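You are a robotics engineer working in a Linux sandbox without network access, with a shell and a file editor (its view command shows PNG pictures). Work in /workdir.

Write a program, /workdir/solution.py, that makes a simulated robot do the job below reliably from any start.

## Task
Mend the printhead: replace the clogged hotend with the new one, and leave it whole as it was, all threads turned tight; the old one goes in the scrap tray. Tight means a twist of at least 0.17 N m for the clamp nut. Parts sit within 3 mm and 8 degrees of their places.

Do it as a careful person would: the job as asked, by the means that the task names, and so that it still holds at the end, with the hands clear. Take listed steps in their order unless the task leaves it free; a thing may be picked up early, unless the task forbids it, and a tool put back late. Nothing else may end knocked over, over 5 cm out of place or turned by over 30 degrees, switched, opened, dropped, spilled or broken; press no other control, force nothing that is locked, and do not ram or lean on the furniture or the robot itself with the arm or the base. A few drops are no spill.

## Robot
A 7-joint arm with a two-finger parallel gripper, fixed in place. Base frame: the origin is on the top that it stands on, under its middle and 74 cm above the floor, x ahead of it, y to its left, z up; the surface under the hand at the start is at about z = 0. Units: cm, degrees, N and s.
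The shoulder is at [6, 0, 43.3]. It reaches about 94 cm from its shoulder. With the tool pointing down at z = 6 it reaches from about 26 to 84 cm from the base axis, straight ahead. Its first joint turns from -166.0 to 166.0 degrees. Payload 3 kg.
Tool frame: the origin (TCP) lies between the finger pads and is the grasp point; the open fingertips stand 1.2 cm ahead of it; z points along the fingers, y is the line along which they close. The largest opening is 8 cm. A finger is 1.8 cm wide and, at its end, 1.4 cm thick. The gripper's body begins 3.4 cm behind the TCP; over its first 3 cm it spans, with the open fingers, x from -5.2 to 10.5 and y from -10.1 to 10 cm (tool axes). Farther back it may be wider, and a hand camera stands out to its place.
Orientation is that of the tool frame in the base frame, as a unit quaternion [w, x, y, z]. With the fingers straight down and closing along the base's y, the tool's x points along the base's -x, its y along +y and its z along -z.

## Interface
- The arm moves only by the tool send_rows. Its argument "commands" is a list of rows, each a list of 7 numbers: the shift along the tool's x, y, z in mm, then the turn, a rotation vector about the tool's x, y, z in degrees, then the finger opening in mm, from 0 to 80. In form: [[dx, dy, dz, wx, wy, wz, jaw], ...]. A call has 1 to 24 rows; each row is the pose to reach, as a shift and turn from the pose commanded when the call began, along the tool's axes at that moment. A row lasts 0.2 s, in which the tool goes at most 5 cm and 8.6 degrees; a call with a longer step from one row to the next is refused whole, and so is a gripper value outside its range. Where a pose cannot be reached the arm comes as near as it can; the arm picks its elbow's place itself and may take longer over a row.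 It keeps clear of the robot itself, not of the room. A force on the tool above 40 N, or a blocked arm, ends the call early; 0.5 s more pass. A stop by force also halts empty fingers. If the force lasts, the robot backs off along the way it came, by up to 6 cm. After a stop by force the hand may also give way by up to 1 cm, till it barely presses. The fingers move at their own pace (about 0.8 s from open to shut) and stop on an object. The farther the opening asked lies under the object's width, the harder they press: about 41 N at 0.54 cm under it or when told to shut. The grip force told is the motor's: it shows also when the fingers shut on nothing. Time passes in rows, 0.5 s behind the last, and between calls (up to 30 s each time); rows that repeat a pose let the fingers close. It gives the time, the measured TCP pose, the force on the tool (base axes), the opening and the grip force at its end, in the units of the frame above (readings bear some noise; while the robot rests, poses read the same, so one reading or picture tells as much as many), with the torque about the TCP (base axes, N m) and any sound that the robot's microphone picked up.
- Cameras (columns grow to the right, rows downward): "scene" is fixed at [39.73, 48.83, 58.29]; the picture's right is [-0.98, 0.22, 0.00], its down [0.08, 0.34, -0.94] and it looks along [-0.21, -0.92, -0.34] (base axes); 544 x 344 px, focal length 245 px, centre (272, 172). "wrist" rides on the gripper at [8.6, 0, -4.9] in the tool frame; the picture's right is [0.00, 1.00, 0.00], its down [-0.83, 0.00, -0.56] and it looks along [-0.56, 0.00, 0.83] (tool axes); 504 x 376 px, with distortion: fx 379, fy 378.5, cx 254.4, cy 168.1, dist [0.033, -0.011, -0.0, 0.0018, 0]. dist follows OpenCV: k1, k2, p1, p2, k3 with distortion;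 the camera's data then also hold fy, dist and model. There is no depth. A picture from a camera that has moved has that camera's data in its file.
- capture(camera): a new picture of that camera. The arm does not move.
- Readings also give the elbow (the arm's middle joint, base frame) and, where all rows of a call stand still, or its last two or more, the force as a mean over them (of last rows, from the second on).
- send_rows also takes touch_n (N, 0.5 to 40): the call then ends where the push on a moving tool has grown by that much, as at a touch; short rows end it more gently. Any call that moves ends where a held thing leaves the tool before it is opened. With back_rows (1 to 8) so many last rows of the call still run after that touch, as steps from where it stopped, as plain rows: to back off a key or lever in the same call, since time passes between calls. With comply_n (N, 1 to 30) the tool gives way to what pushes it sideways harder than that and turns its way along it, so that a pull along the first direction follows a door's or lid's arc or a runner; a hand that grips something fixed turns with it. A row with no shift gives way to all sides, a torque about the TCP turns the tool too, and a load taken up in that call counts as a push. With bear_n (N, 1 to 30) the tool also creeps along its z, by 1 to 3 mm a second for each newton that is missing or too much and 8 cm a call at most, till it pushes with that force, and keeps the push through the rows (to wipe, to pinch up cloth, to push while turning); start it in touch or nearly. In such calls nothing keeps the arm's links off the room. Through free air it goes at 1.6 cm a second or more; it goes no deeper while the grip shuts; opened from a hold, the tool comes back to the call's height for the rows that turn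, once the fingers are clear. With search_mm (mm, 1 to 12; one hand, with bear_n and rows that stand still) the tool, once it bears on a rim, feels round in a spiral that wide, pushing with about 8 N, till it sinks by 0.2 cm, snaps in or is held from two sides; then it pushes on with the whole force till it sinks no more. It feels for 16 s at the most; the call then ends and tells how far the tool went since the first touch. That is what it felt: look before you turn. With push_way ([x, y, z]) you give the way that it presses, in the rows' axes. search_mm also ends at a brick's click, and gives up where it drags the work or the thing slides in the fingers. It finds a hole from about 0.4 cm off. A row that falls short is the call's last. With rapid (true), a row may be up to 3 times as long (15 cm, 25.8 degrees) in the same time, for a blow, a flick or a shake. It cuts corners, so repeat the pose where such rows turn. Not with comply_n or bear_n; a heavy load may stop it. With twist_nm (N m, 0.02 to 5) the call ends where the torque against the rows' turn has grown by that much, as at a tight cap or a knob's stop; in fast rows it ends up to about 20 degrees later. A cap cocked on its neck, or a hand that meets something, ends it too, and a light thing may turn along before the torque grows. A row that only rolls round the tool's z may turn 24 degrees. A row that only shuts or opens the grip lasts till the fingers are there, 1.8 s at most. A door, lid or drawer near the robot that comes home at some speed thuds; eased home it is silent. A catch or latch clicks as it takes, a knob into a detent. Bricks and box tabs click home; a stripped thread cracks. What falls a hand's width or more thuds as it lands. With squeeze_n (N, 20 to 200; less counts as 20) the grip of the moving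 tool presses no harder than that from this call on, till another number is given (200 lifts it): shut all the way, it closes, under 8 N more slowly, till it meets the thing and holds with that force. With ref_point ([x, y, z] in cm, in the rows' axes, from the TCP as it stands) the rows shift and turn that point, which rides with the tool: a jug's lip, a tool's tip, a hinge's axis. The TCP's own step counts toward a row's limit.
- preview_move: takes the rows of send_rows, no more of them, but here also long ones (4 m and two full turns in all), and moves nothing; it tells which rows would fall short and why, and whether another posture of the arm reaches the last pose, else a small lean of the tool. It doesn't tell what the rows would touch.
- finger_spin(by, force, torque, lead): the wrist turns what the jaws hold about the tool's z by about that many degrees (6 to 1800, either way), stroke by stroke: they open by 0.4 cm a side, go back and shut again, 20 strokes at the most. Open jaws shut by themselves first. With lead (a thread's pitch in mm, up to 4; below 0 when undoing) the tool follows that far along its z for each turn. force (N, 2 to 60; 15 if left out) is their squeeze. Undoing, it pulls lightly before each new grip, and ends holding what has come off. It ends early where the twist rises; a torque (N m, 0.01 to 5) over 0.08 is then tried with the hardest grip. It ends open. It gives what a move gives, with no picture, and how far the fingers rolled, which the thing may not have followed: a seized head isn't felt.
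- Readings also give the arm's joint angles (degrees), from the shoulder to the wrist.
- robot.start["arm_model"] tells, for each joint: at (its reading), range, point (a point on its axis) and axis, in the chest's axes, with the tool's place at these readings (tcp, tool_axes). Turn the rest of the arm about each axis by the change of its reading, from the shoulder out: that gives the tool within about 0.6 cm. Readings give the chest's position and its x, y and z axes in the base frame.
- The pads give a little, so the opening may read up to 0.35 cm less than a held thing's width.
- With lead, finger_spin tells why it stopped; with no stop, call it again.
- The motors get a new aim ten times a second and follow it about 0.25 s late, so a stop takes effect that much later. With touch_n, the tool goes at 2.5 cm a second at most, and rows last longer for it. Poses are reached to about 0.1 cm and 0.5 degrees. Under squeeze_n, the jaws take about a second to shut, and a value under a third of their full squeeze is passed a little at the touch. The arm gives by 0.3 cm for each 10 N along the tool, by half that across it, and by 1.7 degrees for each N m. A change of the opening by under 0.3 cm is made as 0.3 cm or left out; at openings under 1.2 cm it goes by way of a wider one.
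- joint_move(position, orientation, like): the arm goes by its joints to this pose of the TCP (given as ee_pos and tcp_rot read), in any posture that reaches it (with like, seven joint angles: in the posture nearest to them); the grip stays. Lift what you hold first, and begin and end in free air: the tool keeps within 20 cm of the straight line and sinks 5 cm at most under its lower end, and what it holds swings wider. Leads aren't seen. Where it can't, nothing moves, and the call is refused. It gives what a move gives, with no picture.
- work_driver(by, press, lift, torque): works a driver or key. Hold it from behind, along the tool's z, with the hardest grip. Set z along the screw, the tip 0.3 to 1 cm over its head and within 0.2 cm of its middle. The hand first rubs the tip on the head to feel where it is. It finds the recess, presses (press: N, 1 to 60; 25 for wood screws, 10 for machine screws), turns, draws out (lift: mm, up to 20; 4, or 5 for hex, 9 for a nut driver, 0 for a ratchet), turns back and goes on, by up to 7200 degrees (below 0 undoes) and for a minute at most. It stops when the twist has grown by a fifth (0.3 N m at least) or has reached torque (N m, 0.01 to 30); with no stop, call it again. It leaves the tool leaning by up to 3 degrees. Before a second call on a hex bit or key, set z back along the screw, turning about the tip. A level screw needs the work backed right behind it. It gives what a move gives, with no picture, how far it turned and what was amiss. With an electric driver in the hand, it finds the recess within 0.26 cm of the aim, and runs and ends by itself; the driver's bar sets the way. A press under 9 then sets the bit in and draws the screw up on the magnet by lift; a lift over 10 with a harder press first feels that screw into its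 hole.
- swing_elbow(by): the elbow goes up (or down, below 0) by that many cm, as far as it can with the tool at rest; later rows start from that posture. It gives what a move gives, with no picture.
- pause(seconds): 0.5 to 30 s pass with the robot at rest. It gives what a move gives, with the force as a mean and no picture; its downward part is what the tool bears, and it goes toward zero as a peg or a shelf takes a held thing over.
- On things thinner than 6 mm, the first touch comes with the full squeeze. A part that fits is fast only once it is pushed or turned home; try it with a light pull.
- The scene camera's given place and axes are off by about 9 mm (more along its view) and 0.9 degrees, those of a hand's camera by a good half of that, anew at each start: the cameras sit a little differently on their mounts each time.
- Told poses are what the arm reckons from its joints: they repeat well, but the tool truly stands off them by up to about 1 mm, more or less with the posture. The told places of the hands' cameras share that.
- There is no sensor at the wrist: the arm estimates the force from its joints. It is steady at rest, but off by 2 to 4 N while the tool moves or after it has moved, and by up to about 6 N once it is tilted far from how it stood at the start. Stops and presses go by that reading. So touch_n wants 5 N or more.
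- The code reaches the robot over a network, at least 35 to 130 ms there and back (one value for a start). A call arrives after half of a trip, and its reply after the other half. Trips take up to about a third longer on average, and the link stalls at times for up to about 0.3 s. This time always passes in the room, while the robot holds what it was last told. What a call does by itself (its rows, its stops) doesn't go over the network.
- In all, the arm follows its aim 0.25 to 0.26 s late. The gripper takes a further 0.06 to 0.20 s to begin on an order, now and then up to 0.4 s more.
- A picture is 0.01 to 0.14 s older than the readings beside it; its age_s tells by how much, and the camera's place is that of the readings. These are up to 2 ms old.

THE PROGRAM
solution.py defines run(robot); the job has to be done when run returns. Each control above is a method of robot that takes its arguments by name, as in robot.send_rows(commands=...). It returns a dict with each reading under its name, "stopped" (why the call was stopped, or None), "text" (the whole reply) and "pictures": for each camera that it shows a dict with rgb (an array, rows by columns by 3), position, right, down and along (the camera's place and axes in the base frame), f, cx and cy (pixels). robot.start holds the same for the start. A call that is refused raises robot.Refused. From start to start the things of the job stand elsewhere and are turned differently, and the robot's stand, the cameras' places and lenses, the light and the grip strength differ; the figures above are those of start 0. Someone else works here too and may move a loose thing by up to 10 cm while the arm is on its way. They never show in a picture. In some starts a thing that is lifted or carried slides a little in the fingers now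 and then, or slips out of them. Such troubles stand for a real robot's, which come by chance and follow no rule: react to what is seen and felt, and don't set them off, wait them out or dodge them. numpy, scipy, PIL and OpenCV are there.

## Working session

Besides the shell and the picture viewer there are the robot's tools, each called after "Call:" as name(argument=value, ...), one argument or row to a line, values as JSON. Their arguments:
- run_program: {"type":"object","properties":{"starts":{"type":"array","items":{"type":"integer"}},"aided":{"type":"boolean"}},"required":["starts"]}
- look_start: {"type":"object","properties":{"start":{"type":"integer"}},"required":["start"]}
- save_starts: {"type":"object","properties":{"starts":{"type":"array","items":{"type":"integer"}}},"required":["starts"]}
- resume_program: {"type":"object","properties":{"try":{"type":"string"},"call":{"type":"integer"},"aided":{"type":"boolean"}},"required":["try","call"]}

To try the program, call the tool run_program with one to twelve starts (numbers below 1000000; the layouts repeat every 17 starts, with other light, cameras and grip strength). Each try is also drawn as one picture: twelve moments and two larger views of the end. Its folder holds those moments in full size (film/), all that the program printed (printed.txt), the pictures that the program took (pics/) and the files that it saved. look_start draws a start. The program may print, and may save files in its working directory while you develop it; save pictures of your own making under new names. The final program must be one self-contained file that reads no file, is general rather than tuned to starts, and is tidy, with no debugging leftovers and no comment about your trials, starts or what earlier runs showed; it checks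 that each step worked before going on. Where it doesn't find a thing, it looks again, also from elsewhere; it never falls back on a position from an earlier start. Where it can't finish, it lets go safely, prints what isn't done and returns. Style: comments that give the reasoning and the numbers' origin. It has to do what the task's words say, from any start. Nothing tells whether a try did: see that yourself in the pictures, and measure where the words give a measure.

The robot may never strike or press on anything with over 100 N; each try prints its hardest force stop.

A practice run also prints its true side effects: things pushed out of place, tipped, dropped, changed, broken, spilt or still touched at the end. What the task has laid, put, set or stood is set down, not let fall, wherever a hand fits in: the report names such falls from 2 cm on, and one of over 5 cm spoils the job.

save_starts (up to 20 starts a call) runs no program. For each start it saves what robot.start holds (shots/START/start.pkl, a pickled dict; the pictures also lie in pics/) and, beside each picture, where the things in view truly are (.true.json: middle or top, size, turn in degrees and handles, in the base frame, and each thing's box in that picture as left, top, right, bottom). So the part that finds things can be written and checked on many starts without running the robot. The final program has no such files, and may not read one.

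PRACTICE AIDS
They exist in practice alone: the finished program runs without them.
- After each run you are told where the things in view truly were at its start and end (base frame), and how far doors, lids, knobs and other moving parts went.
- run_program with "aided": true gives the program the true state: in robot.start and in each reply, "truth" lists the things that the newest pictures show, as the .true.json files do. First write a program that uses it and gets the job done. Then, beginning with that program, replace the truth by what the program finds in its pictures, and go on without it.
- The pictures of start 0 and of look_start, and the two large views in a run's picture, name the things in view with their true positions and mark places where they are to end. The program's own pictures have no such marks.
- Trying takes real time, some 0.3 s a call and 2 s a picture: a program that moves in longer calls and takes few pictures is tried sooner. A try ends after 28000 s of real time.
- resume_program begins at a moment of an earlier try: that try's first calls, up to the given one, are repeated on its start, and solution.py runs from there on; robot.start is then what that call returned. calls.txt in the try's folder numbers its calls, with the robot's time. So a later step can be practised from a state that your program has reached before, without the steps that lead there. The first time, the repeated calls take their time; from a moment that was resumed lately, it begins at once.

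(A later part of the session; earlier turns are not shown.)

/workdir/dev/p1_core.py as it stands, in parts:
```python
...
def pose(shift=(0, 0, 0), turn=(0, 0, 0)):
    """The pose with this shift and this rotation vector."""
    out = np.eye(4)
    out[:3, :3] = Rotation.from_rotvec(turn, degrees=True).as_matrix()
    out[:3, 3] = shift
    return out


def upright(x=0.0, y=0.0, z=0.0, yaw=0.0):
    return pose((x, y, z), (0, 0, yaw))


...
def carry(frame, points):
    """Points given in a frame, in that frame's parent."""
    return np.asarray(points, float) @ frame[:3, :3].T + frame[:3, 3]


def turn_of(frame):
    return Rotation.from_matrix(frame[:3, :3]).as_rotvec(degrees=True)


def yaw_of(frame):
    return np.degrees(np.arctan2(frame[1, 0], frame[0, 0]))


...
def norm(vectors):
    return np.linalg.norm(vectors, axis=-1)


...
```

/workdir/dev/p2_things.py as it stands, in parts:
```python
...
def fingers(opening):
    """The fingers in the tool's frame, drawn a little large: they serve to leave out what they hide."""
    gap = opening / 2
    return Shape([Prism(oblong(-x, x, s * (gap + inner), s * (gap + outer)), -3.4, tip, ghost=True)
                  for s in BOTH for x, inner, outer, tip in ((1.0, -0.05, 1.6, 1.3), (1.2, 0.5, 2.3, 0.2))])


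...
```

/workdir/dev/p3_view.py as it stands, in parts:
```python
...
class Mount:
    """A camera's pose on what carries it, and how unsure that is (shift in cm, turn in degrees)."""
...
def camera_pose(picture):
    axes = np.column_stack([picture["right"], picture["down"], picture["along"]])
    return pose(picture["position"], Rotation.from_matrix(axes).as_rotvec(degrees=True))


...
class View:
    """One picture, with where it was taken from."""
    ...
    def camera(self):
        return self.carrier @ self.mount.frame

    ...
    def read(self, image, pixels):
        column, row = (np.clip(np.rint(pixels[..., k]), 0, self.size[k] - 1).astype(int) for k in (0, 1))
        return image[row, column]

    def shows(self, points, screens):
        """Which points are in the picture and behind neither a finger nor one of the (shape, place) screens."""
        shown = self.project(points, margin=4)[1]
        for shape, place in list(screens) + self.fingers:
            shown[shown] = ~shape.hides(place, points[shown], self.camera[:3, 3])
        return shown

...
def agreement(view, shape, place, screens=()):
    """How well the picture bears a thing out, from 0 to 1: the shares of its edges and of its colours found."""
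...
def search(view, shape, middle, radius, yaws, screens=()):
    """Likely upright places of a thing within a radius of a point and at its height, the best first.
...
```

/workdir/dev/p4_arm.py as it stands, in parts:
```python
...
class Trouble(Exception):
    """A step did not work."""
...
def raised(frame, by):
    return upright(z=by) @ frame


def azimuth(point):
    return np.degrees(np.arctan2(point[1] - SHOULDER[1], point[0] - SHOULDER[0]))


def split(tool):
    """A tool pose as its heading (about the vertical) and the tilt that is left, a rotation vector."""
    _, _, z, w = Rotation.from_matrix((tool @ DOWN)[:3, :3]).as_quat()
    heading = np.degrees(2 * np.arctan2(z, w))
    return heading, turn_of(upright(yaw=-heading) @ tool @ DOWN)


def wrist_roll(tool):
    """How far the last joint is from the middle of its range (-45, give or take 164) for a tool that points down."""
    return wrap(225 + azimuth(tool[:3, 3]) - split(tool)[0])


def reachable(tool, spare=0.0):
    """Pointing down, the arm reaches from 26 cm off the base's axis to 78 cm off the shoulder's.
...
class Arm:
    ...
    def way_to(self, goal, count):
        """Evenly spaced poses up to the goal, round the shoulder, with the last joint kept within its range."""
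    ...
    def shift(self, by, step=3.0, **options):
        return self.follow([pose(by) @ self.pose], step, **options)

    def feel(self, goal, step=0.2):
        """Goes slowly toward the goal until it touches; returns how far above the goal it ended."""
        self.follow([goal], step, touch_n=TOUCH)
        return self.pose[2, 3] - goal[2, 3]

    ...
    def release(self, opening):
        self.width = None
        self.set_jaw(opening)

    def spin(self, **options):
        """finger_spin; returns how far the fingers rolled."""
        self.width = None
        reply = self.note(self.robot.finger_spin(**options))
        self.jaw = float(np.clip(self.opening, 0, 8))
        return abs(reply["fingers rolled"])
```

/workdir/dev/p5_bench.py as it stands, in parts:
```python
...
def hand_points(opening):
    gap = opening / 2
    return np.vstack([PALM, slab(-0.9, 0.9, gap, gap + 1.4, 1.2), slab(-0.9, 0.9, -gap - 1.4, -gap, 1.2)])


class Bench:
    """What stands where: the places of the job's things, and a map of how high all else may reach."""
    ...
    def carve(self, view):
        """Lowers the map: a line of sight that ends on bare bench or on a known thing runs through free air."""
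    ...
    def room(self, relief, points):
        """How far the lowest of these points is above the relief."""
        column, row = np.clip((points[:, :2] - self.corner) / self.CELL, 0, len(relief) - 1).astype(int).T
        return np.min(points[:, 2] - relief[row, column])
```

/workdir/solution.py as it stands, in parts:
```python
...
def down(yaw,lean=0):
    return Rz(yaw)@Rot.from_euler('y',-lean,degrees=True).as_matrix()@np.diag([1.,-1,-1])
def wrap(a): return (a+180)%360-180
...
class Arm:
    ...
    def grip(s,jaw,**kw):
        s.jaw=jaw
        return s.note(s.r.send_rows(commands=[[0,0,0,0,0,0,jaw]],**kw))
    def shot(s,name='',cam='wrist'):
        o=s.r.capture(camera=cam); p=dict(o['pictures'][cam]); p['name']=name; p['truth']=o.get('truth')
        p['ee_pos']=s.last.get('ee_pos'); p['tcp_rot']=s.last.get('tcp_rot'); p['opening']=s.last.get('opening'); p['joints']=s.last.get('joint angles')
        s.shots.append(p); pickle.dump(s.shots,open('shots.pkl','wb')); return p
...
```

```bash
cd /workdir/dev; cat > p6_job.py <<'E'


# --------------------------------------------------------------------- job


class Part:
    """How a thing is handled.

    `hold` is the tool's pose in the thing's frame, `width` what the fingers then measure and `jaw` the opening
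    to come down with. `yaws` are the turns that look different, `sure` is the merit from which a fit counts,
    and `entry` the height over its seat at which it can first touch the head.
    """

    def __init__(self, hold, width, jaw, yaws, sure, entry=0.0):
        self.hold, self.width, self.jaw = hold @ DOWN, width, jaw
        self.yaws, self.sure, self.entry = yaws, sure, entry


# The fingertips reach 1.2 cm below the tool's origin; each hold leaves them 3 mm or more over what lies beneath.
# Hotends are held by the fins, with the nozzle toward the camera; the bar a little off its middle, clear of the stud.
PARTS = {
    COVER: Part(upright(0, 0, 3.9), 5.55, 7.4, range(0, 180, 10), 0.55, entry=0.9),
    NUT: Part(upright(0, 0, 1.55), 2.42, 4.0, [0], 0.5, entry=1.1),
    BAR: Part(upright(-0.5, 0, 1.5), 1.25, 3.0, range(0, 180, 10), 0.45, entry=2.1),
    OLD: Part(upright(0, 0.4, 1.9, -90), 2.08, 3.6, range(0, 360, 10), 0.33, entry=2.0),
    NEW: Part(upright(0, 0.4, 1.9, -90), 2.08, 3.8, range(0, 360, 10), 0.36, entry=2.0),
    TRAY: Part(np.eye(4), 0, 0, range(0, 180, 10), 0.35),
}
LYING = np.array([1, 1, 0, 0, 0, 10.0])  # The doubt about a thing that lies flat at a known height.


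def lookout(point, heading, height):
    """The tool pose at this height that shows the point just above the picture's middle, clear of the fingers."""
    back = 0.5 * (height + 4.9 - point[2]) - 8.6  # The camera rides 8.6 cm out and 4.9 cm up, and looks inward.
    spot = carry(upright(*point[:2], 0, heading), (back, 0, 0))
    spot *= np.clip(norm(spot), 33, 76) / norm(spot)
    roll = wrist_roll(upright(*spot, heading) @ DOWN)
    return upright(*spot[:2], height, heading + roll - np.clip(roll, -150, 150)) @ DOWN


class Eyes:
    """Finds the things with the wrist camera, and moves the hand clear of them."""

    HIGH = 38  # From here on up the whole hand passes over the leaflet.

    def __init__(self, robot):
        self.robot, self.arm = robot, Arm(robot)
        self.mount = Mount(inv(self.arm.pose) @ camera_pose(robot.start["pictures"]["wrist"]), np.ones(6))
        self.bench = None
        self.held, self.in_hand = None, None

    @property
    def places(self):
        return self.bench.places

    def picture(self):
        picture = self.robot.capture(camera="wrist")["pictures"]["wrist"]
        if self.held:
            self.places[self.held] = self.arm.pose @ self.in_hand
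        return View(picture, self.arm.pose, self.mount, self.arm.opening)

    def find_head(self):
        """The scene camera gives a hint; the wrist camera looks there, and then along the whole bench."""
        scene = self.robot.start["pictures"]["scene"]
        view = View(scene, camera_pose(scene), Mount(np.eye(4)))
        guesses = search(view, SHUT_HEAD, np.zeros(3), 88, range(0, 360, 15))
        _, hint = best_fit(view, SHUT_HEAD, guesses, [2, 2, 0, 0, 0, 10], reaches=(3, 2, 1.5))
        spots = [] if hint is None else [hint[:3, 3]]
        spots += [carry(upright(yaw=turn), (58, 0, 0)) for turn in range(-100, 101, 25)]
        self.arm.jaw = 8.0
        self.arm.shift(UP * (self.HIGH - self.arm.pose[2, 3]))
        for spot in spots:
            self.arm.go(self.arm.way_to(lookout(spot, azimuth(spot) + 180, self.HIGH), 20))
            view = self.picture()
            guesses = search(view, SHUT_HEAD, spot, 40, range(0, 360, 10))
            merit, head = best_fit(view, SHUT_HEAD, guesses, [2, 2, 1.5, 1, 1, 10])
            if merit > 0.5:  # The leaflet's drawings of the head reach 0.35.
                return upright(*head[:2, 3], 0, yaw_of(head))
        raise Trouble("the printhead is nowhere to be seen")

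    def survey(self):
        """Finds the head, the camera's true place on the hand, the loose things and the free bench."""
        head, views = self.find_head(), []
        # Turning the hand swings the mount's error round with it, which sets it apart from the head's place.
        for spot, turn, height in (((8, -6), -90, self.HIGH), ((0, 1), -90, 20), ((0, 1), 0, 14), ((0, 1), 90, 20),
                                   ((0, -8), 90, self.HIGH), ((-10, -6), 0, self.HIGH)):
            self.arm.go(self.arm.way_to(lookout(carry(head, (*spot, 3)), yaw_of(head) + turn, height), 12))
            views.append(self.picture())
        self.bench = Bench(self.calibrate(views, head))
        for name in (NEW, TRAY):
            if not self.find(name, views, head[:3, 3], 45):
                self.look_around(name, head[:3, 3])
        for view in views:
            self.bench.carve(view)

    def calibrate(self, views, head):
        """Corrects the camera's mount, which is off by up to 1.5 cm, and returns the head's place."""
        rows, seen, good = [], [], []
        for view in views:
            guesses = search(view, SHUT_HEAD, head[:3, 3], 5, [yaw_of(head)]) + [head]
            merit, place = best_fit(view, SHUT_HEAD, guesses, [2, 2, 2, 2, 2, 3], reaches=(20, 12, 8, 5, 3, 2))
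            if merit > 0.5:  # Each view shows the head off its true place by the mount's shift.
                rows.append(np.c_[np.eye(3)[:, :2], -view.camera[:3, :3]])
                seen.append(place[:3, 3])
                good.append(view)
        if len(good) < 4:
            raise Trouble("too few pictures show the printhead clearly")
        x, y, *shift = np.linalg.lstsq(np.vstack(rows), np.concatenate(seen), rcond=None)[0]
        self.mount.frame = self.mount.frame @ pose(shift)
        return fit(good, SHUT_HEAD, upright(x, y, 0, yaw_of(head)), [1, 1, 0, 0, 0, 3],
                   reaches=(14, 10, 7, 5, 3, 2, 1.5, 1.5), calibrate=True)

    def find(self, name, views, middle, radius):
        """Searches the pictures for a thing on the bench. All views that have the place in sight get a say."""
        shape, part, screens = SHAPES[name], PARTS[name], self.bench.screens(name)
        best, where = part.sure, None
        for view in views:
            guesses = search(view, shape, middle * (1, 1, 0), radius, part.yaws, screens)
            merit, place = best_fit(view, shape, guesses, LYING, screens)
            if merit < part.sure:
                continue
            others = [other for other in views if other is not view
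                      and other.shows(carry(place, shape.corners), screens).mean() > 0.9]
            merit = np.mean([merit] + [best_fit(other, shape, [place], LYING / 5, screens)[0] for other in others])
            if merit > best:
                best, where = merit, place
        if where is not None:
            self.enter(name, where)
        return where is not None

    def enter(self, name, place):
        """Notes a thing's place. Of turns that look alike, the one nearest to its last is the true one."""
        alike = len(PARTS[name].yaws) * 10 if name != NUT else 1
        if name in self.places:
            turned = wrap(yaw_of(place) - yaw_of(self.places[name]))
            place = place @ upright(yaw=-alike * round(turned / alike))
        self.places[name] = place

    def look_around(self, name, middle):
        """Looks for a thing from high up, over where it was and then on all sides of that."""
        head = self.places[HEAD]
        for x, y, turn in ((0, 0, 0), (0, 0, -90), (0, 0, 90), (18, 0, -90), (0, -20, 0), (-20, 0, 0), (10, 14, 0)):
            spot = middle + head[:3, :3] @ (x, y, 0)
            self.arm.shift(UP * (self.HIGH - self.arm.pose[2, 3]))
            self.arm.go(self.arm.way_to(lookout(spot, yaw_of(head) + turn, self.HIGH), 12))
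            view = self.picture()
            if self.find(name, [view], spot, 35):
                self.bench.carve(view)
                return
        raise Trouble(f"the {name} is nowhere to be seen")

    def still_there(self, name, view, within):
        """Whether a thing on the bench lies that near to where it was thought to; its place is brought up to date."""
        was = self.places[name]
        merit, place = best_fit(view, SHAPES[name], [was], LYING / 2, self.bench.screens(name))
        if merit < PARTS[name].sure:
            return False
        self.enter(name, place)
        return norm((place - was)[:3, 3]) < within

    def locate(self, name):
        """Looks at a thing on the bench from above, until it is seen to stay in one place."""
        for _ in range(6):
            place = self.places[name]
            heading = yaw_of(self.places[HEAD]) if name in (NUT, TRAY) else split(place @ PARTS[name].hold)[0]
            self.travel(lookout(place[:3, 3] + UP, heading, 14))
            view = self.picture()
            if self.still_there(name, view, 0.6):
                return
            if not self.find(name, [view], place[:3, 3], 15):
                self.look_around(name, place[:3, 3])
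        raise Trouble(f"the {name} can't be made out for sure")

    def see_head(self, view):
        """Refits the head. The tool's own error changes with the arm's posture, so this is done at each seat."""
        screens = self.bench.screens(HEAD)
        head = fit([view], SHAPES[HEAD], self.places[HEAD], [0.2, 0.2, 0, 0, 0, 0.5], screens, (5, 3, 2, 1.5))
        if agreement(view, SHAPES[HEAD], head, screens)[0] < 0.35:
            raise Trouble("the printhead doesn't look as it should")
        for name, seat in SEATS.items():
            if name in self.places and np.allclose(self.places[name], self.places[HEAD] @ seat):
                self.places[name] = head @ seat
        self.places[HEAD] = head

    def travel(self, goal):
        """Goes up, across and down to a pose, no higher than hand and load need to clear what is below."""
        arm = self.arm
        points = hand_points(max(arm.jaw, arm.opening))
        if self.held:
            shape = SHAPES[self.held]
            points = np.vstack([points, carry(self.in_hand, np.vstack([shape.corners, shape.skin]))])
        across = norm((goal - arm.pose)[:2, 3]) + abs(wrist_roll(goal) - wrist_roll(arm.pose)) / 8
        if across < 0.8:
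            arm.go([goal], step=1.5)
            return
        relief = self.bench.relief(self.held, margin=1.0)
        way = [arm.pose, *arm.way_to(goal, int(across) + 1)]
        needs = np.array([tool[2, 3] + 0.7 - self.bench.room(relief, carry(tool, points)) for tool in way])
        # The way is smoothed to slopes of 1 in 1, and stays level for 2 cm on both sides of a high spot.
        apart = np.abs(np.subtract.outer(np.arange(len(way)), np.arange(len(way))))
        heights = np.minimum((needs - np.maximum(apart - 2, 0)).max(1), self.HIGH)
        way = [raised(tool, max(height - tool[2, 3], 0)) for tool, height in zip(way, heights)]
        arm.go(way[:-1:2] + [way[-1], goal], step=2.5)
E
cat > p7_job.py <<'E'


class Hands(Eyes):
    """Picks the parts up and puts them down."""

    def hand_room(self, relief, tool):
        return self.bench.room(relief, carry(tool, PALM))

    def grasps(self, name):
        """Ways to take a thing off the bench, as (tool pose, hold), the best first.

        The usual hold comes first. Where the hand has no room or reach for it, it is turned round or leant.
        """
        part, place = PARTS[name], self.places[name]
        relief, found = self.bench.relief(name), []
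        for turn in range(-180, 180, 30) if name == NUT else (0, 180):
            hold = part.hold @ upright(yaw=turn)
            for lean in (0, -12, 12, -24, 24):
                tool = raised(place @ hold @ pose(turn=(0, lean, 0)), 0.01 * abs(lean))
                fingertips = self.bench.room(relief, carry(tool, hand_points(part.jaw)[len(PALM):]))
                cramped = max(0.3 - self.hand_room(relief, tool), 0) + max(-fingertips, 0)
                cost = abs(turn) / 180 + abs(lean) / 12 + 3 * cramped + 30 * (not reachable(tool))
                found.append((cost, tool, hold))
        return [entry[1:] for entry in sorted(found, key=lambda entry: entry[0])]

    def close_on(self, name, hold):
        """Grips a thing; true if it is held."""
        if not self.arm.grip(PARTS[name].width):
            return False
        # The pads centre the thing and square it up; its shift along them and its pitch stay as they were.
        off = inv(self.arm.pose) @ self.places[name] @ hold
        self.held = name
        self.in_hand = pose(off[:3, 3] * (1, 0, 1), turn_of(off) * (0, 1, 0)) @ inv(hold)
        return True

    def see_held(self, view):
        """Measures how the thing sits in the fingers, where it may slide or pitch."""
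        name, tool = self.held, self.arm.pose
        axes = np.abs(self.in_hand[:3, :3].T).round()
        screens = self.bench.screens(name)

        def measured(guesses, shift, pitch):
            return best_fit(view, SHAPES[name], guesses, np.r_[axes @ shift, axes @ (0, pitch, 0)], screens)

        merit, place = measured([tool @ self.in_hand], (0.2, 0.02, 0), 0)
        slid = [tool @ pose((x, 0, z), (0, pitch, 0)) @ self.in_hand
                for x, z, pitch in ((0, 0, 0), (0, 0.4, 0), (0.4, 0, 0), (-0.4, 0, 0), (0, 0, 8), (0, 0, -8))]
        loose, other = measured(slid, (0.5, 0.02, 0.5), 10)
        if loose > merit + 0.08:
            merit, place = loose, other
        self.in_hand, self.places[name] = inv(tool) @ place, place
        return merit

    def let_go(self, rise=4.0):
        """Opens the fingers by just enough, and draws them back along their own line."""
        name, self.held = self.held, None
        self.places[name] = self.arm.pose @ self.in_hand
        self.arm.release(PARTS[name].jaw)
        self.arm.go([self.arm.pose @ pose((0, 0, -rise))], step=1.0)

    def pick_up(self, name):
        """Takes a thing off the bench. It may be moved while the hand comes, so it is watched to the last."""
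        arm, blocked = self.arm, 0
        for _ in range(8):
            self.locate(name)
            tool, hold = self.grasps(name)[blocked]
            grasp = inv(self.places[name]) @ tool
            arm.jaw = PARTS[name].jaw
            self.travel(raised(tool, 3))
            if not self.still_there(name, self.picture(), 0.3):
                continue
            tool = self.places[name] @ grasp
            arm.go([raised(tool, 2.5)])
            if arm.feel(tool, step=0.4) > 0.4:
                blocked += 1
            elif self.close_on(name, hold):
                self.see_held(self.picture())
                arm.shift(UP * 1.5, step=0.5)
                return
            arm.release(PARTS[name].jaw)
            arm.go([raised(tool, 5)], step=1.0)
        raise Trouble(f"the {name} can't be picked up")

    def parking(self, name):
        """The nearest place on bare bench where the held thing can be left and taken up again.

        Things are kept apart by their own size and the fingers'; the cover is tall enough to meet the hand's body.
        """
        head, shape = self.places[HEAD], SHAPES[name]
        ground, relief = self.bench.relief(name, margin=2.5), self.bench.relief(name, margin=1.5)
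        loose = [place[:2, 3] for other, place in self.places.items() if other not in (name, HEAD) and place[2, 3] < 1]
        best, where = np.inf, None
        for x in range(-26, 27, 2):
            for y in range(-30, 9, 2):
                place = head @ upright(x, y, 0)
                tools = place @ inv(self.in_hand), place @ PARTS[name].hold
                near = min((norm(place[:2, 3] - other) for other in loose), default=99)
                cost = norm((x, y)) + 3 * max((17 if name == COVER else 9) - near, 0)
                cost += 20 * (not reachable(tools[1], spare=8))
                if (cost < best and all(reachable(tool) and self.hand_room(relief, tool) > 0.5 for tool in tools)
                        and self.bench.room(ground, carry(place, shape.corners * (1, 1, 0))) >= 0):
                    best, where = cost, place
        if where is None:
            raise Trouble(f"there is no free spot for the {name}")
        return where

    def set_down(self, place):
        """Lowers the held thing to this place until it is felt to stand, and lets go."""
        arm, tool = self.arm, place @ inv(self.in_hand)
        self.travel(raised(tool, 1.2))
        if arm.feel(raised(tool, -1)) > 1.8:
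            raise Trouble(f"something is in the way of the {self.held}")
        self.let_go()

    def park(self):
        name = self.held
        self.see_held(self.picture())
        place = self.parking(name)
        self.set_down(place)
        self.places[name] = place
        self.locate(name)

    def well_held(self):
        """Whether the thing sits in the fingers near enough to the usual hold to go into the head."""
        off = self.in_hand @ PARTS[self.held].hold
        turn = turn_of(off) * (1, 1, self.held != NUT)
        return norm(off[:3, 3]) < 0.45 and norm(turn) < 4


class Job(Hands):
    """The steps of the repair."""

    def __init__(self, robot):
        super().__init__(robot)
        self.seats = dict(SEATS)

    def look_at_seat(self, name):
        tool = self.places[HEAD] @ SEATS[name] @ PARTS[name].hold
        self.travel(lookout(tool[:3, 3] - UP, split(tool)[0], 14))
        view = self.picture()
        self.see_head(view)
        return view

    def seated(self, name):
        """Looks whether a part sits in its seat: it must show there, and no better anywhere close by."""
        view = self.look_at_seat(name)
        shape, seat, screens = SHAPES[name], self.places[HEAD] @ SEATS[name], self.bench.screens(name)
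        merit, _ = best_fit(view, shape, [seat], [0.05, 0.05, 0, 0, 0, 0.5], screens, (3, 2, 1.5))
        loose, place = best_fit(view, shape, [seat, raised(seat, 0.5), raised(seat, 1)], [0.3, 0.3, 1, 8, 8, 3], screens)
        if merit > PARTS[name].sure and merit > loose - 0.08:
            self.places[name] = seat
            return True
        if loose > PARTS[name].sure:
            self.places[name] = place
        return False

    def grip_in_head(self, name):
        arm, part = self.arm, PARTS[name]
        arm.jaw = part.jaw
        tool = self.places[name] @ part.hold
        tool = upright(*tool[:3, 3], split(tool)[0]) @ DOWN
        self.travel(raised(tool, 3))
        arm.go([raised(tool, 2.5)])
        if arm.feel(tool, step=0.4) > 0.4 or not self.close_on(name, part.hold):
            raise Trouble(f"the fingers don't get hold of the {name}")
        view = self.picture()
        self.see_head(view)
        self.see_held(view)

    def take_out(self, name):
        """Lifts a part straight out of its seat."""
        if not self.seated(name):
            raise Trouble(f"the {name} isn't where it belongs")
        self.grip_in_head(name)
        if not self.arm.shift(UP * (PARTS[name].entry + 0.7), step=0.2):
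            raise Trouble(f"the {name} doesn't come off")

    def unscrew(self):
        if not self.seated(NUT):
            raise Trouble("the clamp nut isn't where it belongs")
        self.grip_in_head(NUT)
        self.held = None
        for _ in range(6):
            self.arm.spin(by=-1800, force=30, lead=-1.0)
            if "come off" in self.arm.stopped:
                break
        else:
            raise Trouble("the clamp nut doesn't come off")
        tool = self.arm.pose
        self.places[NUT] = upright(*tool[:2, 3], self.places[NUT][2, 3] + 1.1, split(tool)[0])
        if not self.close_on(NUT, PARTS[NUT].hold):
            raise Trouble("the clamp nut is not in the fingers")
        self.arm.shift(UP * 0.8, step=0.2)

    def scrap(self):
        """Lays the held hotend in the middle of the tray, leaning the hand as far as the reach calls for."""
        relief, tray = self.bench.relief(OLD), self.places[TRAY]
        found = []
        for turn in range(0, 360, 45):
            for lean in (0, 6, 12, 18, 24):
                place = tray @ upright(0, 0, 1.5, turn) @ pose(turn=(-lean, 0, 0)) @ upright(z=-1.1)
                place = raised(place, 0.4 - carry(place, SHAPES[OLD].corners)[:, 2].min())
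                tool = place @ inv(self.in_hand)
                cost = lean + abs(wrist_roll(tool) - self.arm.roll) / 60 + 100 * (not reachable(tool))
                found.append((cost + 30 * max(0.5 - self.hand_room(relief, tool), 0), place))
        self.set_down(min(found, key=lambda entry: entry[0])[1])

    def line_up(self, name, height):
        """Brings the held part over its seat, going by pictures that show both. Returns the tool's pose at the seat."""
        for _ in range(4):
            goal = self.places[HEAD] @ self.seats[name] @ inv(self.in_hand)
            self.travel(raised(goal, height))
            view = self.picture()
            self.see_head(view)
            self.see_held(view)
            goal = self.places[HEAD] @ self.seats[name] @ inv(self.in_hand)
            if norm((goal - self.arm.pose)[:2, 3]) < 0.03:
                break
        return goal

    def insert(self, name):
        goal = self.line_up(name, PARTS[name].entry + 0.4)
        return self.arm.feel(raised(goal, -0.5), step=0.1) - 0.5

    def mend(self):
        self.survey()
        self.take_out(COVER)
        self.park()
        self.unscrew()
        self.park()
        self.take_out(BAR)
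        self.park()
        self.take_out(OLD)
        self.scrap()
        for name in (NEW, BAR):
            self.pick_up(name)
            self.insert(name)
            self.let_go()
            self.seated(name)
        self.pick_up(NUT)
        self.insert(NUT)


def run(robot):
    Job(robot).mend()
E
cat > dbg.py <<'E'


# ======================= development aids (not part of the final program)
import pickle, functools, traceback
np.set_printoptions(precision=2, suppress=True, linewidth=200)
SHOTS = []; TAG = ['']; LAST = {}
HALF_ = {COVER: 2.9, NUT: .7, BAR: .5, NEW: 1.1, OLD: 1.1}
def say(*a): print(*[np.round(x, 2) if isinstance(x, (float, np.floating)) else x for x in a])
def pz(T): return np.r_[T[:3, 3] * 10, turn_of(T)].round(1)
_picture = Eyes.picture
def picture(self):
    cap = self.robot.capture; got = {}
    class R:
        def __getattr__(s, k): return getattr(rob, k)
        def capture(s, **k): got['r'] = cap(**k); return got['r']
    rob = self.robot; self.robot = R()
    try: v = _picture(self)
    finally: self.robot = rob
    p = dict(got['r']['pictures']['wrist']); p.update(name='/'.join(TAG[1:]), truth=got['r'].get('truth'), tool=self.arm.pose, opening=self.arm.opening, mount=self.mount.frame,
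        places=dict(self.places) if self.bench else None, held=self.held, in_hand=self.in_hand, call=LAST.get('n'))
    p['rgb'] = cv2.imencode('.png', p['rgb'])[1]
    SHOTS.append(p); return v
Eyes.picture = picture
def traced(cls, name, after=None):
    f = getattr(cls, name)
    @functools.wraps(f)
    def g(self, *a, **k):
        TAG.append(name + ''.join(':' + x.split()[-1][:3] + x[0] for x in a if isinstance(x, str)))
        try:
            r = f(self, *a, **k)
            if after: after(self, r, *a)
            return r
        finally: TAG.pop()
    setattr(cls, name, g)
MER = []
_best = best_fit
def best_fit(*a, **k):
    r = _best(*a, **k); MER.append(round(float(r[0]), 2)); return r
def mer(n): return MER[-n:]
def rel(self, n): return pz(inv(SEATS[n]) @ inv(self.places[HEAD]) @ self.places[n])
def loc(self, n): T = inv(self.places[HEAD]) @ self.places[n]; return np.r_[T[:3, 3], yaw_of(T)].round(1)
def idx(): return f'#{len(SHOTS) - 1} c{LAST.get("n")}'
traced(Eyes, 'survey', lambda s, r: (say('survey', s.places[HEAD][:2, 3], yaw_of(s.places[HEAD]), 'new', loc(s, NEW), 'tray', loc(s, TRAY), MER), pickle.dump(s.bench.others, open('others.pkl', 'wb'))))
traced(Eyes, 'still_there', lambda s, r, n, *a: say(' there', idx(), n, r, mer(1), loc(s, n)))
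traced(Eyes, 'find', lambda s, r, n, *a: say(' FIND', idx(), n, r, mer(3), loc(s, n) if r else ''))
traced(Hands, 'see_held', lambda s, r, *a: say(' held', idx(), s.held, mer(2), 'hand', pz(s.in_hand @ PARTS[s.held].hold), 'seat', rel(s, s.held) if norm(rel(s, s.held)[:2]) < 15 else ''))
traced(Job, 'seated', lambda s, r, n: say('seated', idx(), n, r, mer(2)))
traced(Arm, 'feel', lambda s, r, *a: say(' feel', TAG[-2], f'c{LAST.get("n")}', r, s.force, s.stopped[:18], s.heard))
traced(Arm, 'spin', lambda s, r: say(' spin', f'c{LAST.get("n")}', r, s.pose[2, 3], s.opening, s.stopped[:60], s.heard))
for n in ('take_out', 'unscrew', 'scrap', 'insert', 'line_up', 'park', 'pick_up', 'locate', 'tighten', 'snap', 'recover'):
    if hasattr(Job, n): traced(Job, n)
class Counted:
    def __init__(s, r): s._r = r; LAST['n'] = 0
    def __getattr__(s, k):
        f = getattr(s._r, k)
        if not callable(f): return f
        def g(**kw):
            LAST['n'] += 1; o = f(**kw); LAST['reply'] = o
            if o.get('heard'): say('  HEARD', f'c{LAST["n"]}', o['heard'], o.get('contact_force'))
            if o.get('stopped') and 'as was asked' not in o['stopped'] and k == 'send_rows': say('  STOP', f'c{LAST["n"]}', o['ee_pos'], o['contact_force'], o['stopped'][:90])
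            return o
        return g
_run = run
def run(robot):
    try: _run(Counted(robot))
    except Exception: print(traceback.format_exc()[-900:])
    finally: pickle.dump(SHOTS, open('shots.pkl', 'wb'))
E
cat > mk.sh <<'E'
#!/bin/sh
# mk.sh [extra files]: dev build
cd /workdir/dev; cat p[1-9]_*.py "$@" > ../solution.py; python3 -m pyflakes ../solution.py 2>/dev/null; python3 -c "compile(open('../solution.py').read(),'s','exec')"
E
chmod +x mk.sh; ./mk.sh dbg.py; wc -l ../solution.py
```

```text
1194 ../solution.py
```

Call:
run_program(
  starts=[19,20],
  aided=true,
)

```text
start 19: the program ran to its end; ended at 465 s after 150 calls; force stops 0; side effects: head nut is still touched; picture: runs/014_start19/film.png
truly, at the start (base frame, cm): new hotend middle [25.3, 31.4, 1.1], turned -117.0 degrees; fan cover middle [40.3, 37.5, 5.1], turned -135.0 degrees; clogged hotend middle [39.1, 38.7, 3.3], turned -135.0 degrees; scrap tray top [62.2, 56.6, 0.4], turned -135.0 degrees
truly, at the end (base frame, cm): new hotend middle [39.2, 38.6, 3.3], turned -135.0 degrees; clamp bar middle [41.0, 36.8, 4.6], turned -135.0 degrees; clamp nut middle [39.2, 34.9, 6.4], turned 44.0 degrees; fan cover middle [31.8, 48.8, 2.9], turned -135.0 degrees; clogged hotend middle [62.5, 56.1, 1.5], turned 138.0 degrees; scrap tray top [62.2, 56.6, 0.4], turned -135.0 degrees; printhead leaflet middle [66.4, 25.1, 13.3], turned -124.0 degrees; scrap tray middle [62.2, 56.6, 1.3], turned -135.0 degrees
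-0.2  0.3  0.   0.   0. ] seat [-0.2  0.4 -0.   0.  -0.  -0.4]
 held #21 c73 clamp bar [0.59, 0.59] hand [-0.2 -0.2  0.3  0.   0.   0. ] seat [ 0.2  0.2 27.7  0.  -0.  -0.4]
 feel park c75 0.96 [-0.1 -2.1 -0.9] stopped in row 8:  
 there #22 c79 clamp bar True [0.71] [ 10.1 -14.    0.    0.4]
seated #23 c81 clogged hotend True [0.46, 0.48]
 feel take_out:hotc c84 0.0 [-0.8 -0.5 -0.2]  
 held #24 c86 clogged hotend [0.44, 0.51] hand [ 0.7 -0.   0.   0.  -0.3 -0. ] seat [ 0.3  0.   0.   0.  -0.2  0.1]
 feel scrap c91 1.03 [-0.6 -1.8  1.5] stopped in row 9:  
 there #25 c96 new hotend True [0.54] [15.  -6.3  0.  17.5]
 there #26 c98 new hotend True [0.47] [14.9 -6.3  0.  17.7]
 feel pick_up:hotn c100 0.02 [-0.1 -1.4  0.5]  
 held #27 c102 new hotend [0.43, 0.43] hand [ 0.4 -0.   0.2  0.  -0.   0. ] seat 
 held #28 c105 new hotend [0.46, 0.46] hand [ 0.3  0.1  0.2  0.  -0.   0. ] seat [ 0.5  0.2 24.5 -0.1 -0.   0.2]
 held #29 c107 new hotend [0.47, 0.49] hand [ 0.3  0.1  0.2  0.  -0.  -0. ] seat [-0.4 -0.6 24.7 -0.1 -0.   0.2]
 held #30 c109 new hotend [0.47, 0.46] hand [ 0.3  0.2  0.2  0.  -0.  -0. ] seat [ 0.2  0.  23.3  0.5  0.2 -0.4]
 held #31 c111 new hotend [0.47, 0.46] hand [ 0.3  0.2  0.2  0.  -0.  -0. ] seat [ 0.2  0.  24.3 -0.1 -0.   0.2]
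 feel insert:hotn c113 0.52 [-2.1 -0.4  0.7] stopped in row 4:  
seated #32 c117 new hotend True [0.41, 0.42]
 there #33 c119 clamp bar True [0.71] [ 10.  -14.    0.    0.2]
 there #34 c121 clamp bar True [0.69] [ 10.  -14.1   0.    0.2]
 feel pick_up:barc c123 0.02 [-0.7 -1.8 -0.1]  
 held #35 c125 clamp bar [0.62, 0.64] hand [-0.1 -0.1  0.3  0.   0.  -0. ] seat 
 held #36 c128 clamp bar [0.58, 0.59] hand [-0.  -0.1  0.3  0.   0.   0. ] seat [ 1.3  0.1 25.7  0.4  0.  -0.4]
 held #37 c130 clamp bar [0.57, 0.59] hand [-0.1 -0.2  0.3  0.   0.  -0. ] seat [-0.4 -0.1 25.2  0.  -0.3  0.1]
 held #38 c132 clamp bar [0.59, 0.6] hand [-0.  -0.2  0.3  0.   0.  -0. ] seat [-0.3 -0.2 24.9 -0.3  0.2  0.1]
 feel insert:barc c134 0.53 [ 0.1 -0.4 -0.3] stopped in row 3:  
seated #39 c138 clamp bar True [0.74, 0.77]
 there #40 c140 clamp nut True [0.6] [12.   4.1  0.   0.2]
 there #41 c142 clamp nut True [0.61] [11.9  4.1  0.   0.2]
 feel pick_up:nutc c144 0.0 [-2.1 -2.  -0.9]  
 held #42 c146 clamp nut [0.64, 0.66] hand [-0.1 -0.  -0.1  0.   0.1  0. ] seat 
 held #43 c149 clamp nut [0.59, 0.64] hand [-0.2 -0.1 -0.1  0.   0.1  0. ] seat [-0.   0.3 14.1  0.   0.   0. ]
 feel insert:nutc c150 1.17 [-2.2 -0.6  0.3] stopped in row 10:

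start 20: the program ran to its end; ended at 330 s after 74 calls; force stops 0; side effects: head old is still touched; picture: runs/014_start20/film.png
truly, at the start (base frame, cm): new hotend middle [50.1, 10.0, 1.1], turned -108.0 degrees; fan cover middle [61.5, 16.3, 5.1], turned -135.0 degrees; clogged hotend middle [60.3, 17.4, 3.3], turned -135.0 degrees; scrap tray top [83.4, 35.4, 0.4], turned -135.0 degrees; printhead leaflet middle [73.3, -10.5, 13.3], turned -137.0 degrees
truly, at the end (base frame, cm): new hotend middle [50.1, 10.0, 1.1], turned -108.0 degrees; clamp bar middle [54.5, 3.5, 0.5], turned -135.0 degrees; clamp nut middle [45.9, 17.7, 0.7], turned 39.0 degrees; fan cover middle [53.1, 27.7, 2.9], turned -135.0 degrees; clogged hotend middle [78.5, 30.2, 4.3], turned -135.0 degrees; scrap tray top [83.4, 35.4, 0.4], turned -135.0 degrees; scrap tray middle [83.4, 35.4, 1.3], turned -135.0 degrees; safety goggles middle [116.0, 28.3, 3.7], turned -120.0 degrees; printhead leaflet middle [73.3, -10.5, 13.3], turned -137.0 degrees
 c20 0.0 [ 1.4 -0.6  0.7]  
 held #8 c22 fan cover [0.68, 0.68] hand [-0.2  0.1  0.1  0.  -0.2 -0. ] seat [ 0.6 -0.1 -0.  -0.2 -0.   0. ]
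  HEARD c23 pop [0.5, 0.5, -2.4]
 held #9 c24 fan cover [0.71, 0.75] hand [-0.3  0.1  0.1  0.  -0.2 -0. ] seat [ 0.3  0.3 15.5 -0.2 -0.   0. ]
 feel park c26 0.99 [-0.7  0.2  0.4] stopped in row 9:  
 there #10 c30 fan cover True [0.83] [ -2.1 -14.    0.   -0.1]
seated #11 c32 clamp nut True [0.55, 0.58]
 feel unscrew c35 -0.05 [2.2 1.6 0.3]  
 held #12 c37 clamp nut [0.47, 0.49] hand [-0.1  0.  -0.5  0.  -0.  -0. ] seat [-0.4 -0.1 -0.   0.1  0.   0.5]
 spin c38 920.0 6.86 3.82  
 spin c39 900.0 7.02 3.82  
 spin c40 360.0 7.68 2.42 it has come off its thread and is still held 
 held #13 c43 clamp nut [0.58, 0.61] hand [ 0.   0.  -0.9 -0.  -1.1  0. ] seat [  -0.1   -0.3   19.7    0.2   -1.3 -159.6]
 feel park c46 1.01 [0.5 0.9 0.6] stopped in row 8:  
 there #14 c50 clamp nut True [0.57] [ 10.1 -12.    0.   -0.3]
seated #15 c52 clamp bar True [0.72, 0.75]
 feel take_out:barc c55 -0.01 [ 1.6 -0.8 -1. ]  
 held #16 c57 clamp bar [0.68, 0.71] hand [-1.   0.1 -0.1 -0.   0.1  0. ] seat [-0.   0.4 -0.  -0.2 -0.  -0.1]
 held #17 c59 clamp bar [0.56, 0.58] hand [-1.1  0.1 -0.1 -0.   0.1  0. ] seat [-0.2  0.2 28.2 -0.1  0.1 -0.1]
 feel park c61 0.96 [-0.3 -0.3  0.6] stopped in row 9:  
 there #18 c65 clamp bar True [0.71] [14.   4.1  0.  -0.2]
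seated #19 c67 clogged hotend True [0.51, 0.53]
 feel take_out:hotc c70 0.04 [ 1.6  1.6 -0.3]  
 held #20 c72 clogged hotend [0.43, 0.46] hand [-1.   0.1  0.3 -0.  -0.1 -0. ] seat [0.  0.6 0.  0.  0.1 0.1]
 File "solution.py", line 1192, in run
    try: _run(Counted(robot))
         ~~~~^^^^^^^^^^^^^^^^
  File "solution.py", line 1127, in run
    Job(robot).mend()
    ~~~~~~~~~~~~~~~^^
  File "solution.py", line 1116, in mend
    self.scrap()
    ~~~~~~~~~~^^
  File "solution.py", line 1157, in g
    r = f(self, *a, **k)
  File "solution.py", line 1088, in scrap
    self.set_down(min(found, key=lambda entry: entry[0])[1])
    ~~~~~~~~~~~~~^^^^^^^^^^^^^^^^^^^^^^^^^^^^^^^^^^^^^^^^^^^
  File "solution.py", line 992, in set_down
    self.travel(raised(tool, 1.2))
    ~~~~~~~~~~~^^^^^^^^^^^^^^^^^^^
  File "solution.py", line 882, in travel
    arm.go(way[:-1:2] + [way[-1], goal], step=2.5)
    ~~~~~~^^^^^^^^^^^^^^^^^^^^^^^^^^^^^^^^^^^^^^^^
  File "solution.py", line 585, in go
    raise Trouble("the arm can't reach where it should go")
<run_path>.Trouble: the arm can't reach where it should go
```

```bash
cd /workdir; head -30 runs/014_start19/printed.txt | cut -c1-200; tail -4 runs/014_start20/calls.txt | cut -c1-900; ls runs/014_start20 runs/014_start20/film; wc -l dev/p?_*.py
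```

```text
 FIND #6 c15 new hotend False [0.33, 0.32, 0.0] 
 FIND #7 c18 new hotend False [0.32, 0.0, 0.0] 
 FIND #8 c21 new hotend False [0.0, 0.0, 0.28] 
 FIND #9 c25 new hotend False [0.0, 0.28, 0.32] 
 FIND #10 c29 new hotend True [0.28, 0.32, 0.37] [14.9 -6.1  0.  17.1]
 FIND #10 c29 scrap tray True [0.0, 0.25, 0.54] [ -28.9    2.5    0.  -179. ]
survey [40.28 37.44] -134.91 new [14.9 -6.1  0.  17.1] tray [ -28.9    2.5    0.  -179. ] [0.65, 0.68, 0.69, 0.71, 0.75, 0.68, 0.74, 0.7, 0.35, 0.0, 0.0, 0.38, 0.34, 0.33, 0.32, 0.0, 0.0, 0.28, 0.32, 
seated #11 c31 fan cover True [0.71, 0.74]
 feel take_out:covf c34 -0.02 [-0.4  0.   1. ]  
 held #12 c36 fan cover [0.67, 0.71] hand [-0.3 -0.1 -0.1 -0.   0.1  0. ] seat [ 0.4 -0.   0.   0.1 -0.   0. ]
  HEARD c37 pop [-1.8, -0.7, -1.8]
 held #13 c38 fan cover [0.73, 0.76] hand [-0.3 -0.2 -0.1  0.   0.1  0. ] seat [ 0.  -0.8 15.8 -0.3 -0.1  0.2]
 feel park c40 0.98 [-1.1 -1.1  0.2] stopped in row 9:  
 there #14 c44 fan cover True [0.63] [ -2.  -14.1   0.    0. ]
seated #15 c46 clamp nut True [0.56, 0.58]
 feel unscrew c49 0.01 [-0.5 -1.3 -0.2]  
 held #16 c51 clamp nut [0.55, 0.59] hand [-0.1 -0.1  0.1 -0.  -0.   0. ] seat [-0.6 -0.2 -0.   0.1 -0.  -0.2]
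 spin c52 960.0 6.88 3.84  
 spin c53 900.0 7.33 3.84  
 spin c54 360.0 7.93 2.4 it has come off its thread and is still held 
 held #17 c57 clamp nut [0.64, 0.64] hand [-0.9 -0.1  1.6 -0.   0.9 -0. ] seat [  -0.     0.4   19.4    0.1    0.1 -119.8]
 feel park c60 0.97 [-0.9 -1.6  1.1] stopped in row 9:  
 there #18 c64 clamp nut True [0.62] [12.   4.   0.   0.1]
seated #19 c66 clamp bar True [0.75, 0.77]
 feel take_out:barc c69 0.04 [-1.5  0.   0.5]  
 held #20 c71 clamp bar [0.62, 0.64] hand [-0.  -0.2  0.3  0.   0.   0. ] seat [-0.2  0.4 -0.   0.  -0.  -0.4]
 held #21 c73 clamp bar [0.59, 0.59] hand [-0.2 -0.2  0.3  0.   0.   0. ] seat [ 0.2  0.2 27.7  0.  -0.  -0.4]
 feel park c75 0.96 [-0.1 -2.1 -0.9] stopped in row 8:  
 there #22 c79 clamp bar True [0.71] [ 10.1 -14.    0.    0.4]
seated #23 c81 clogged hotend True [0.46, 0.48]
71 321.9 s send_rows
72 322.0 s capture
73 326.2 s send_rows
74 329.6 s send_rows
runs/014_start20:
calls.txt
film
film.png
others.pkl
pics
printed.txt
shots.pkl
solution.py

runs/014_start20/film:
00_0s.png
01_13s.png
02_20s.png
03_59s.png
04_74s.png
05_79s.png
06_90s.png
07_158s.png
08_263s.png
09_292s.png
10_308s.png
11_330s.png
  146 dev/p1_core.py
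   81 dev/p2_things.py
  252 dev/p3_view.py
  135 dev/p4_arm.py
   65 dev/p5_bench.py
  203 dev/p6_job.py
  245 dev/p7_job.py
 1127 total
```

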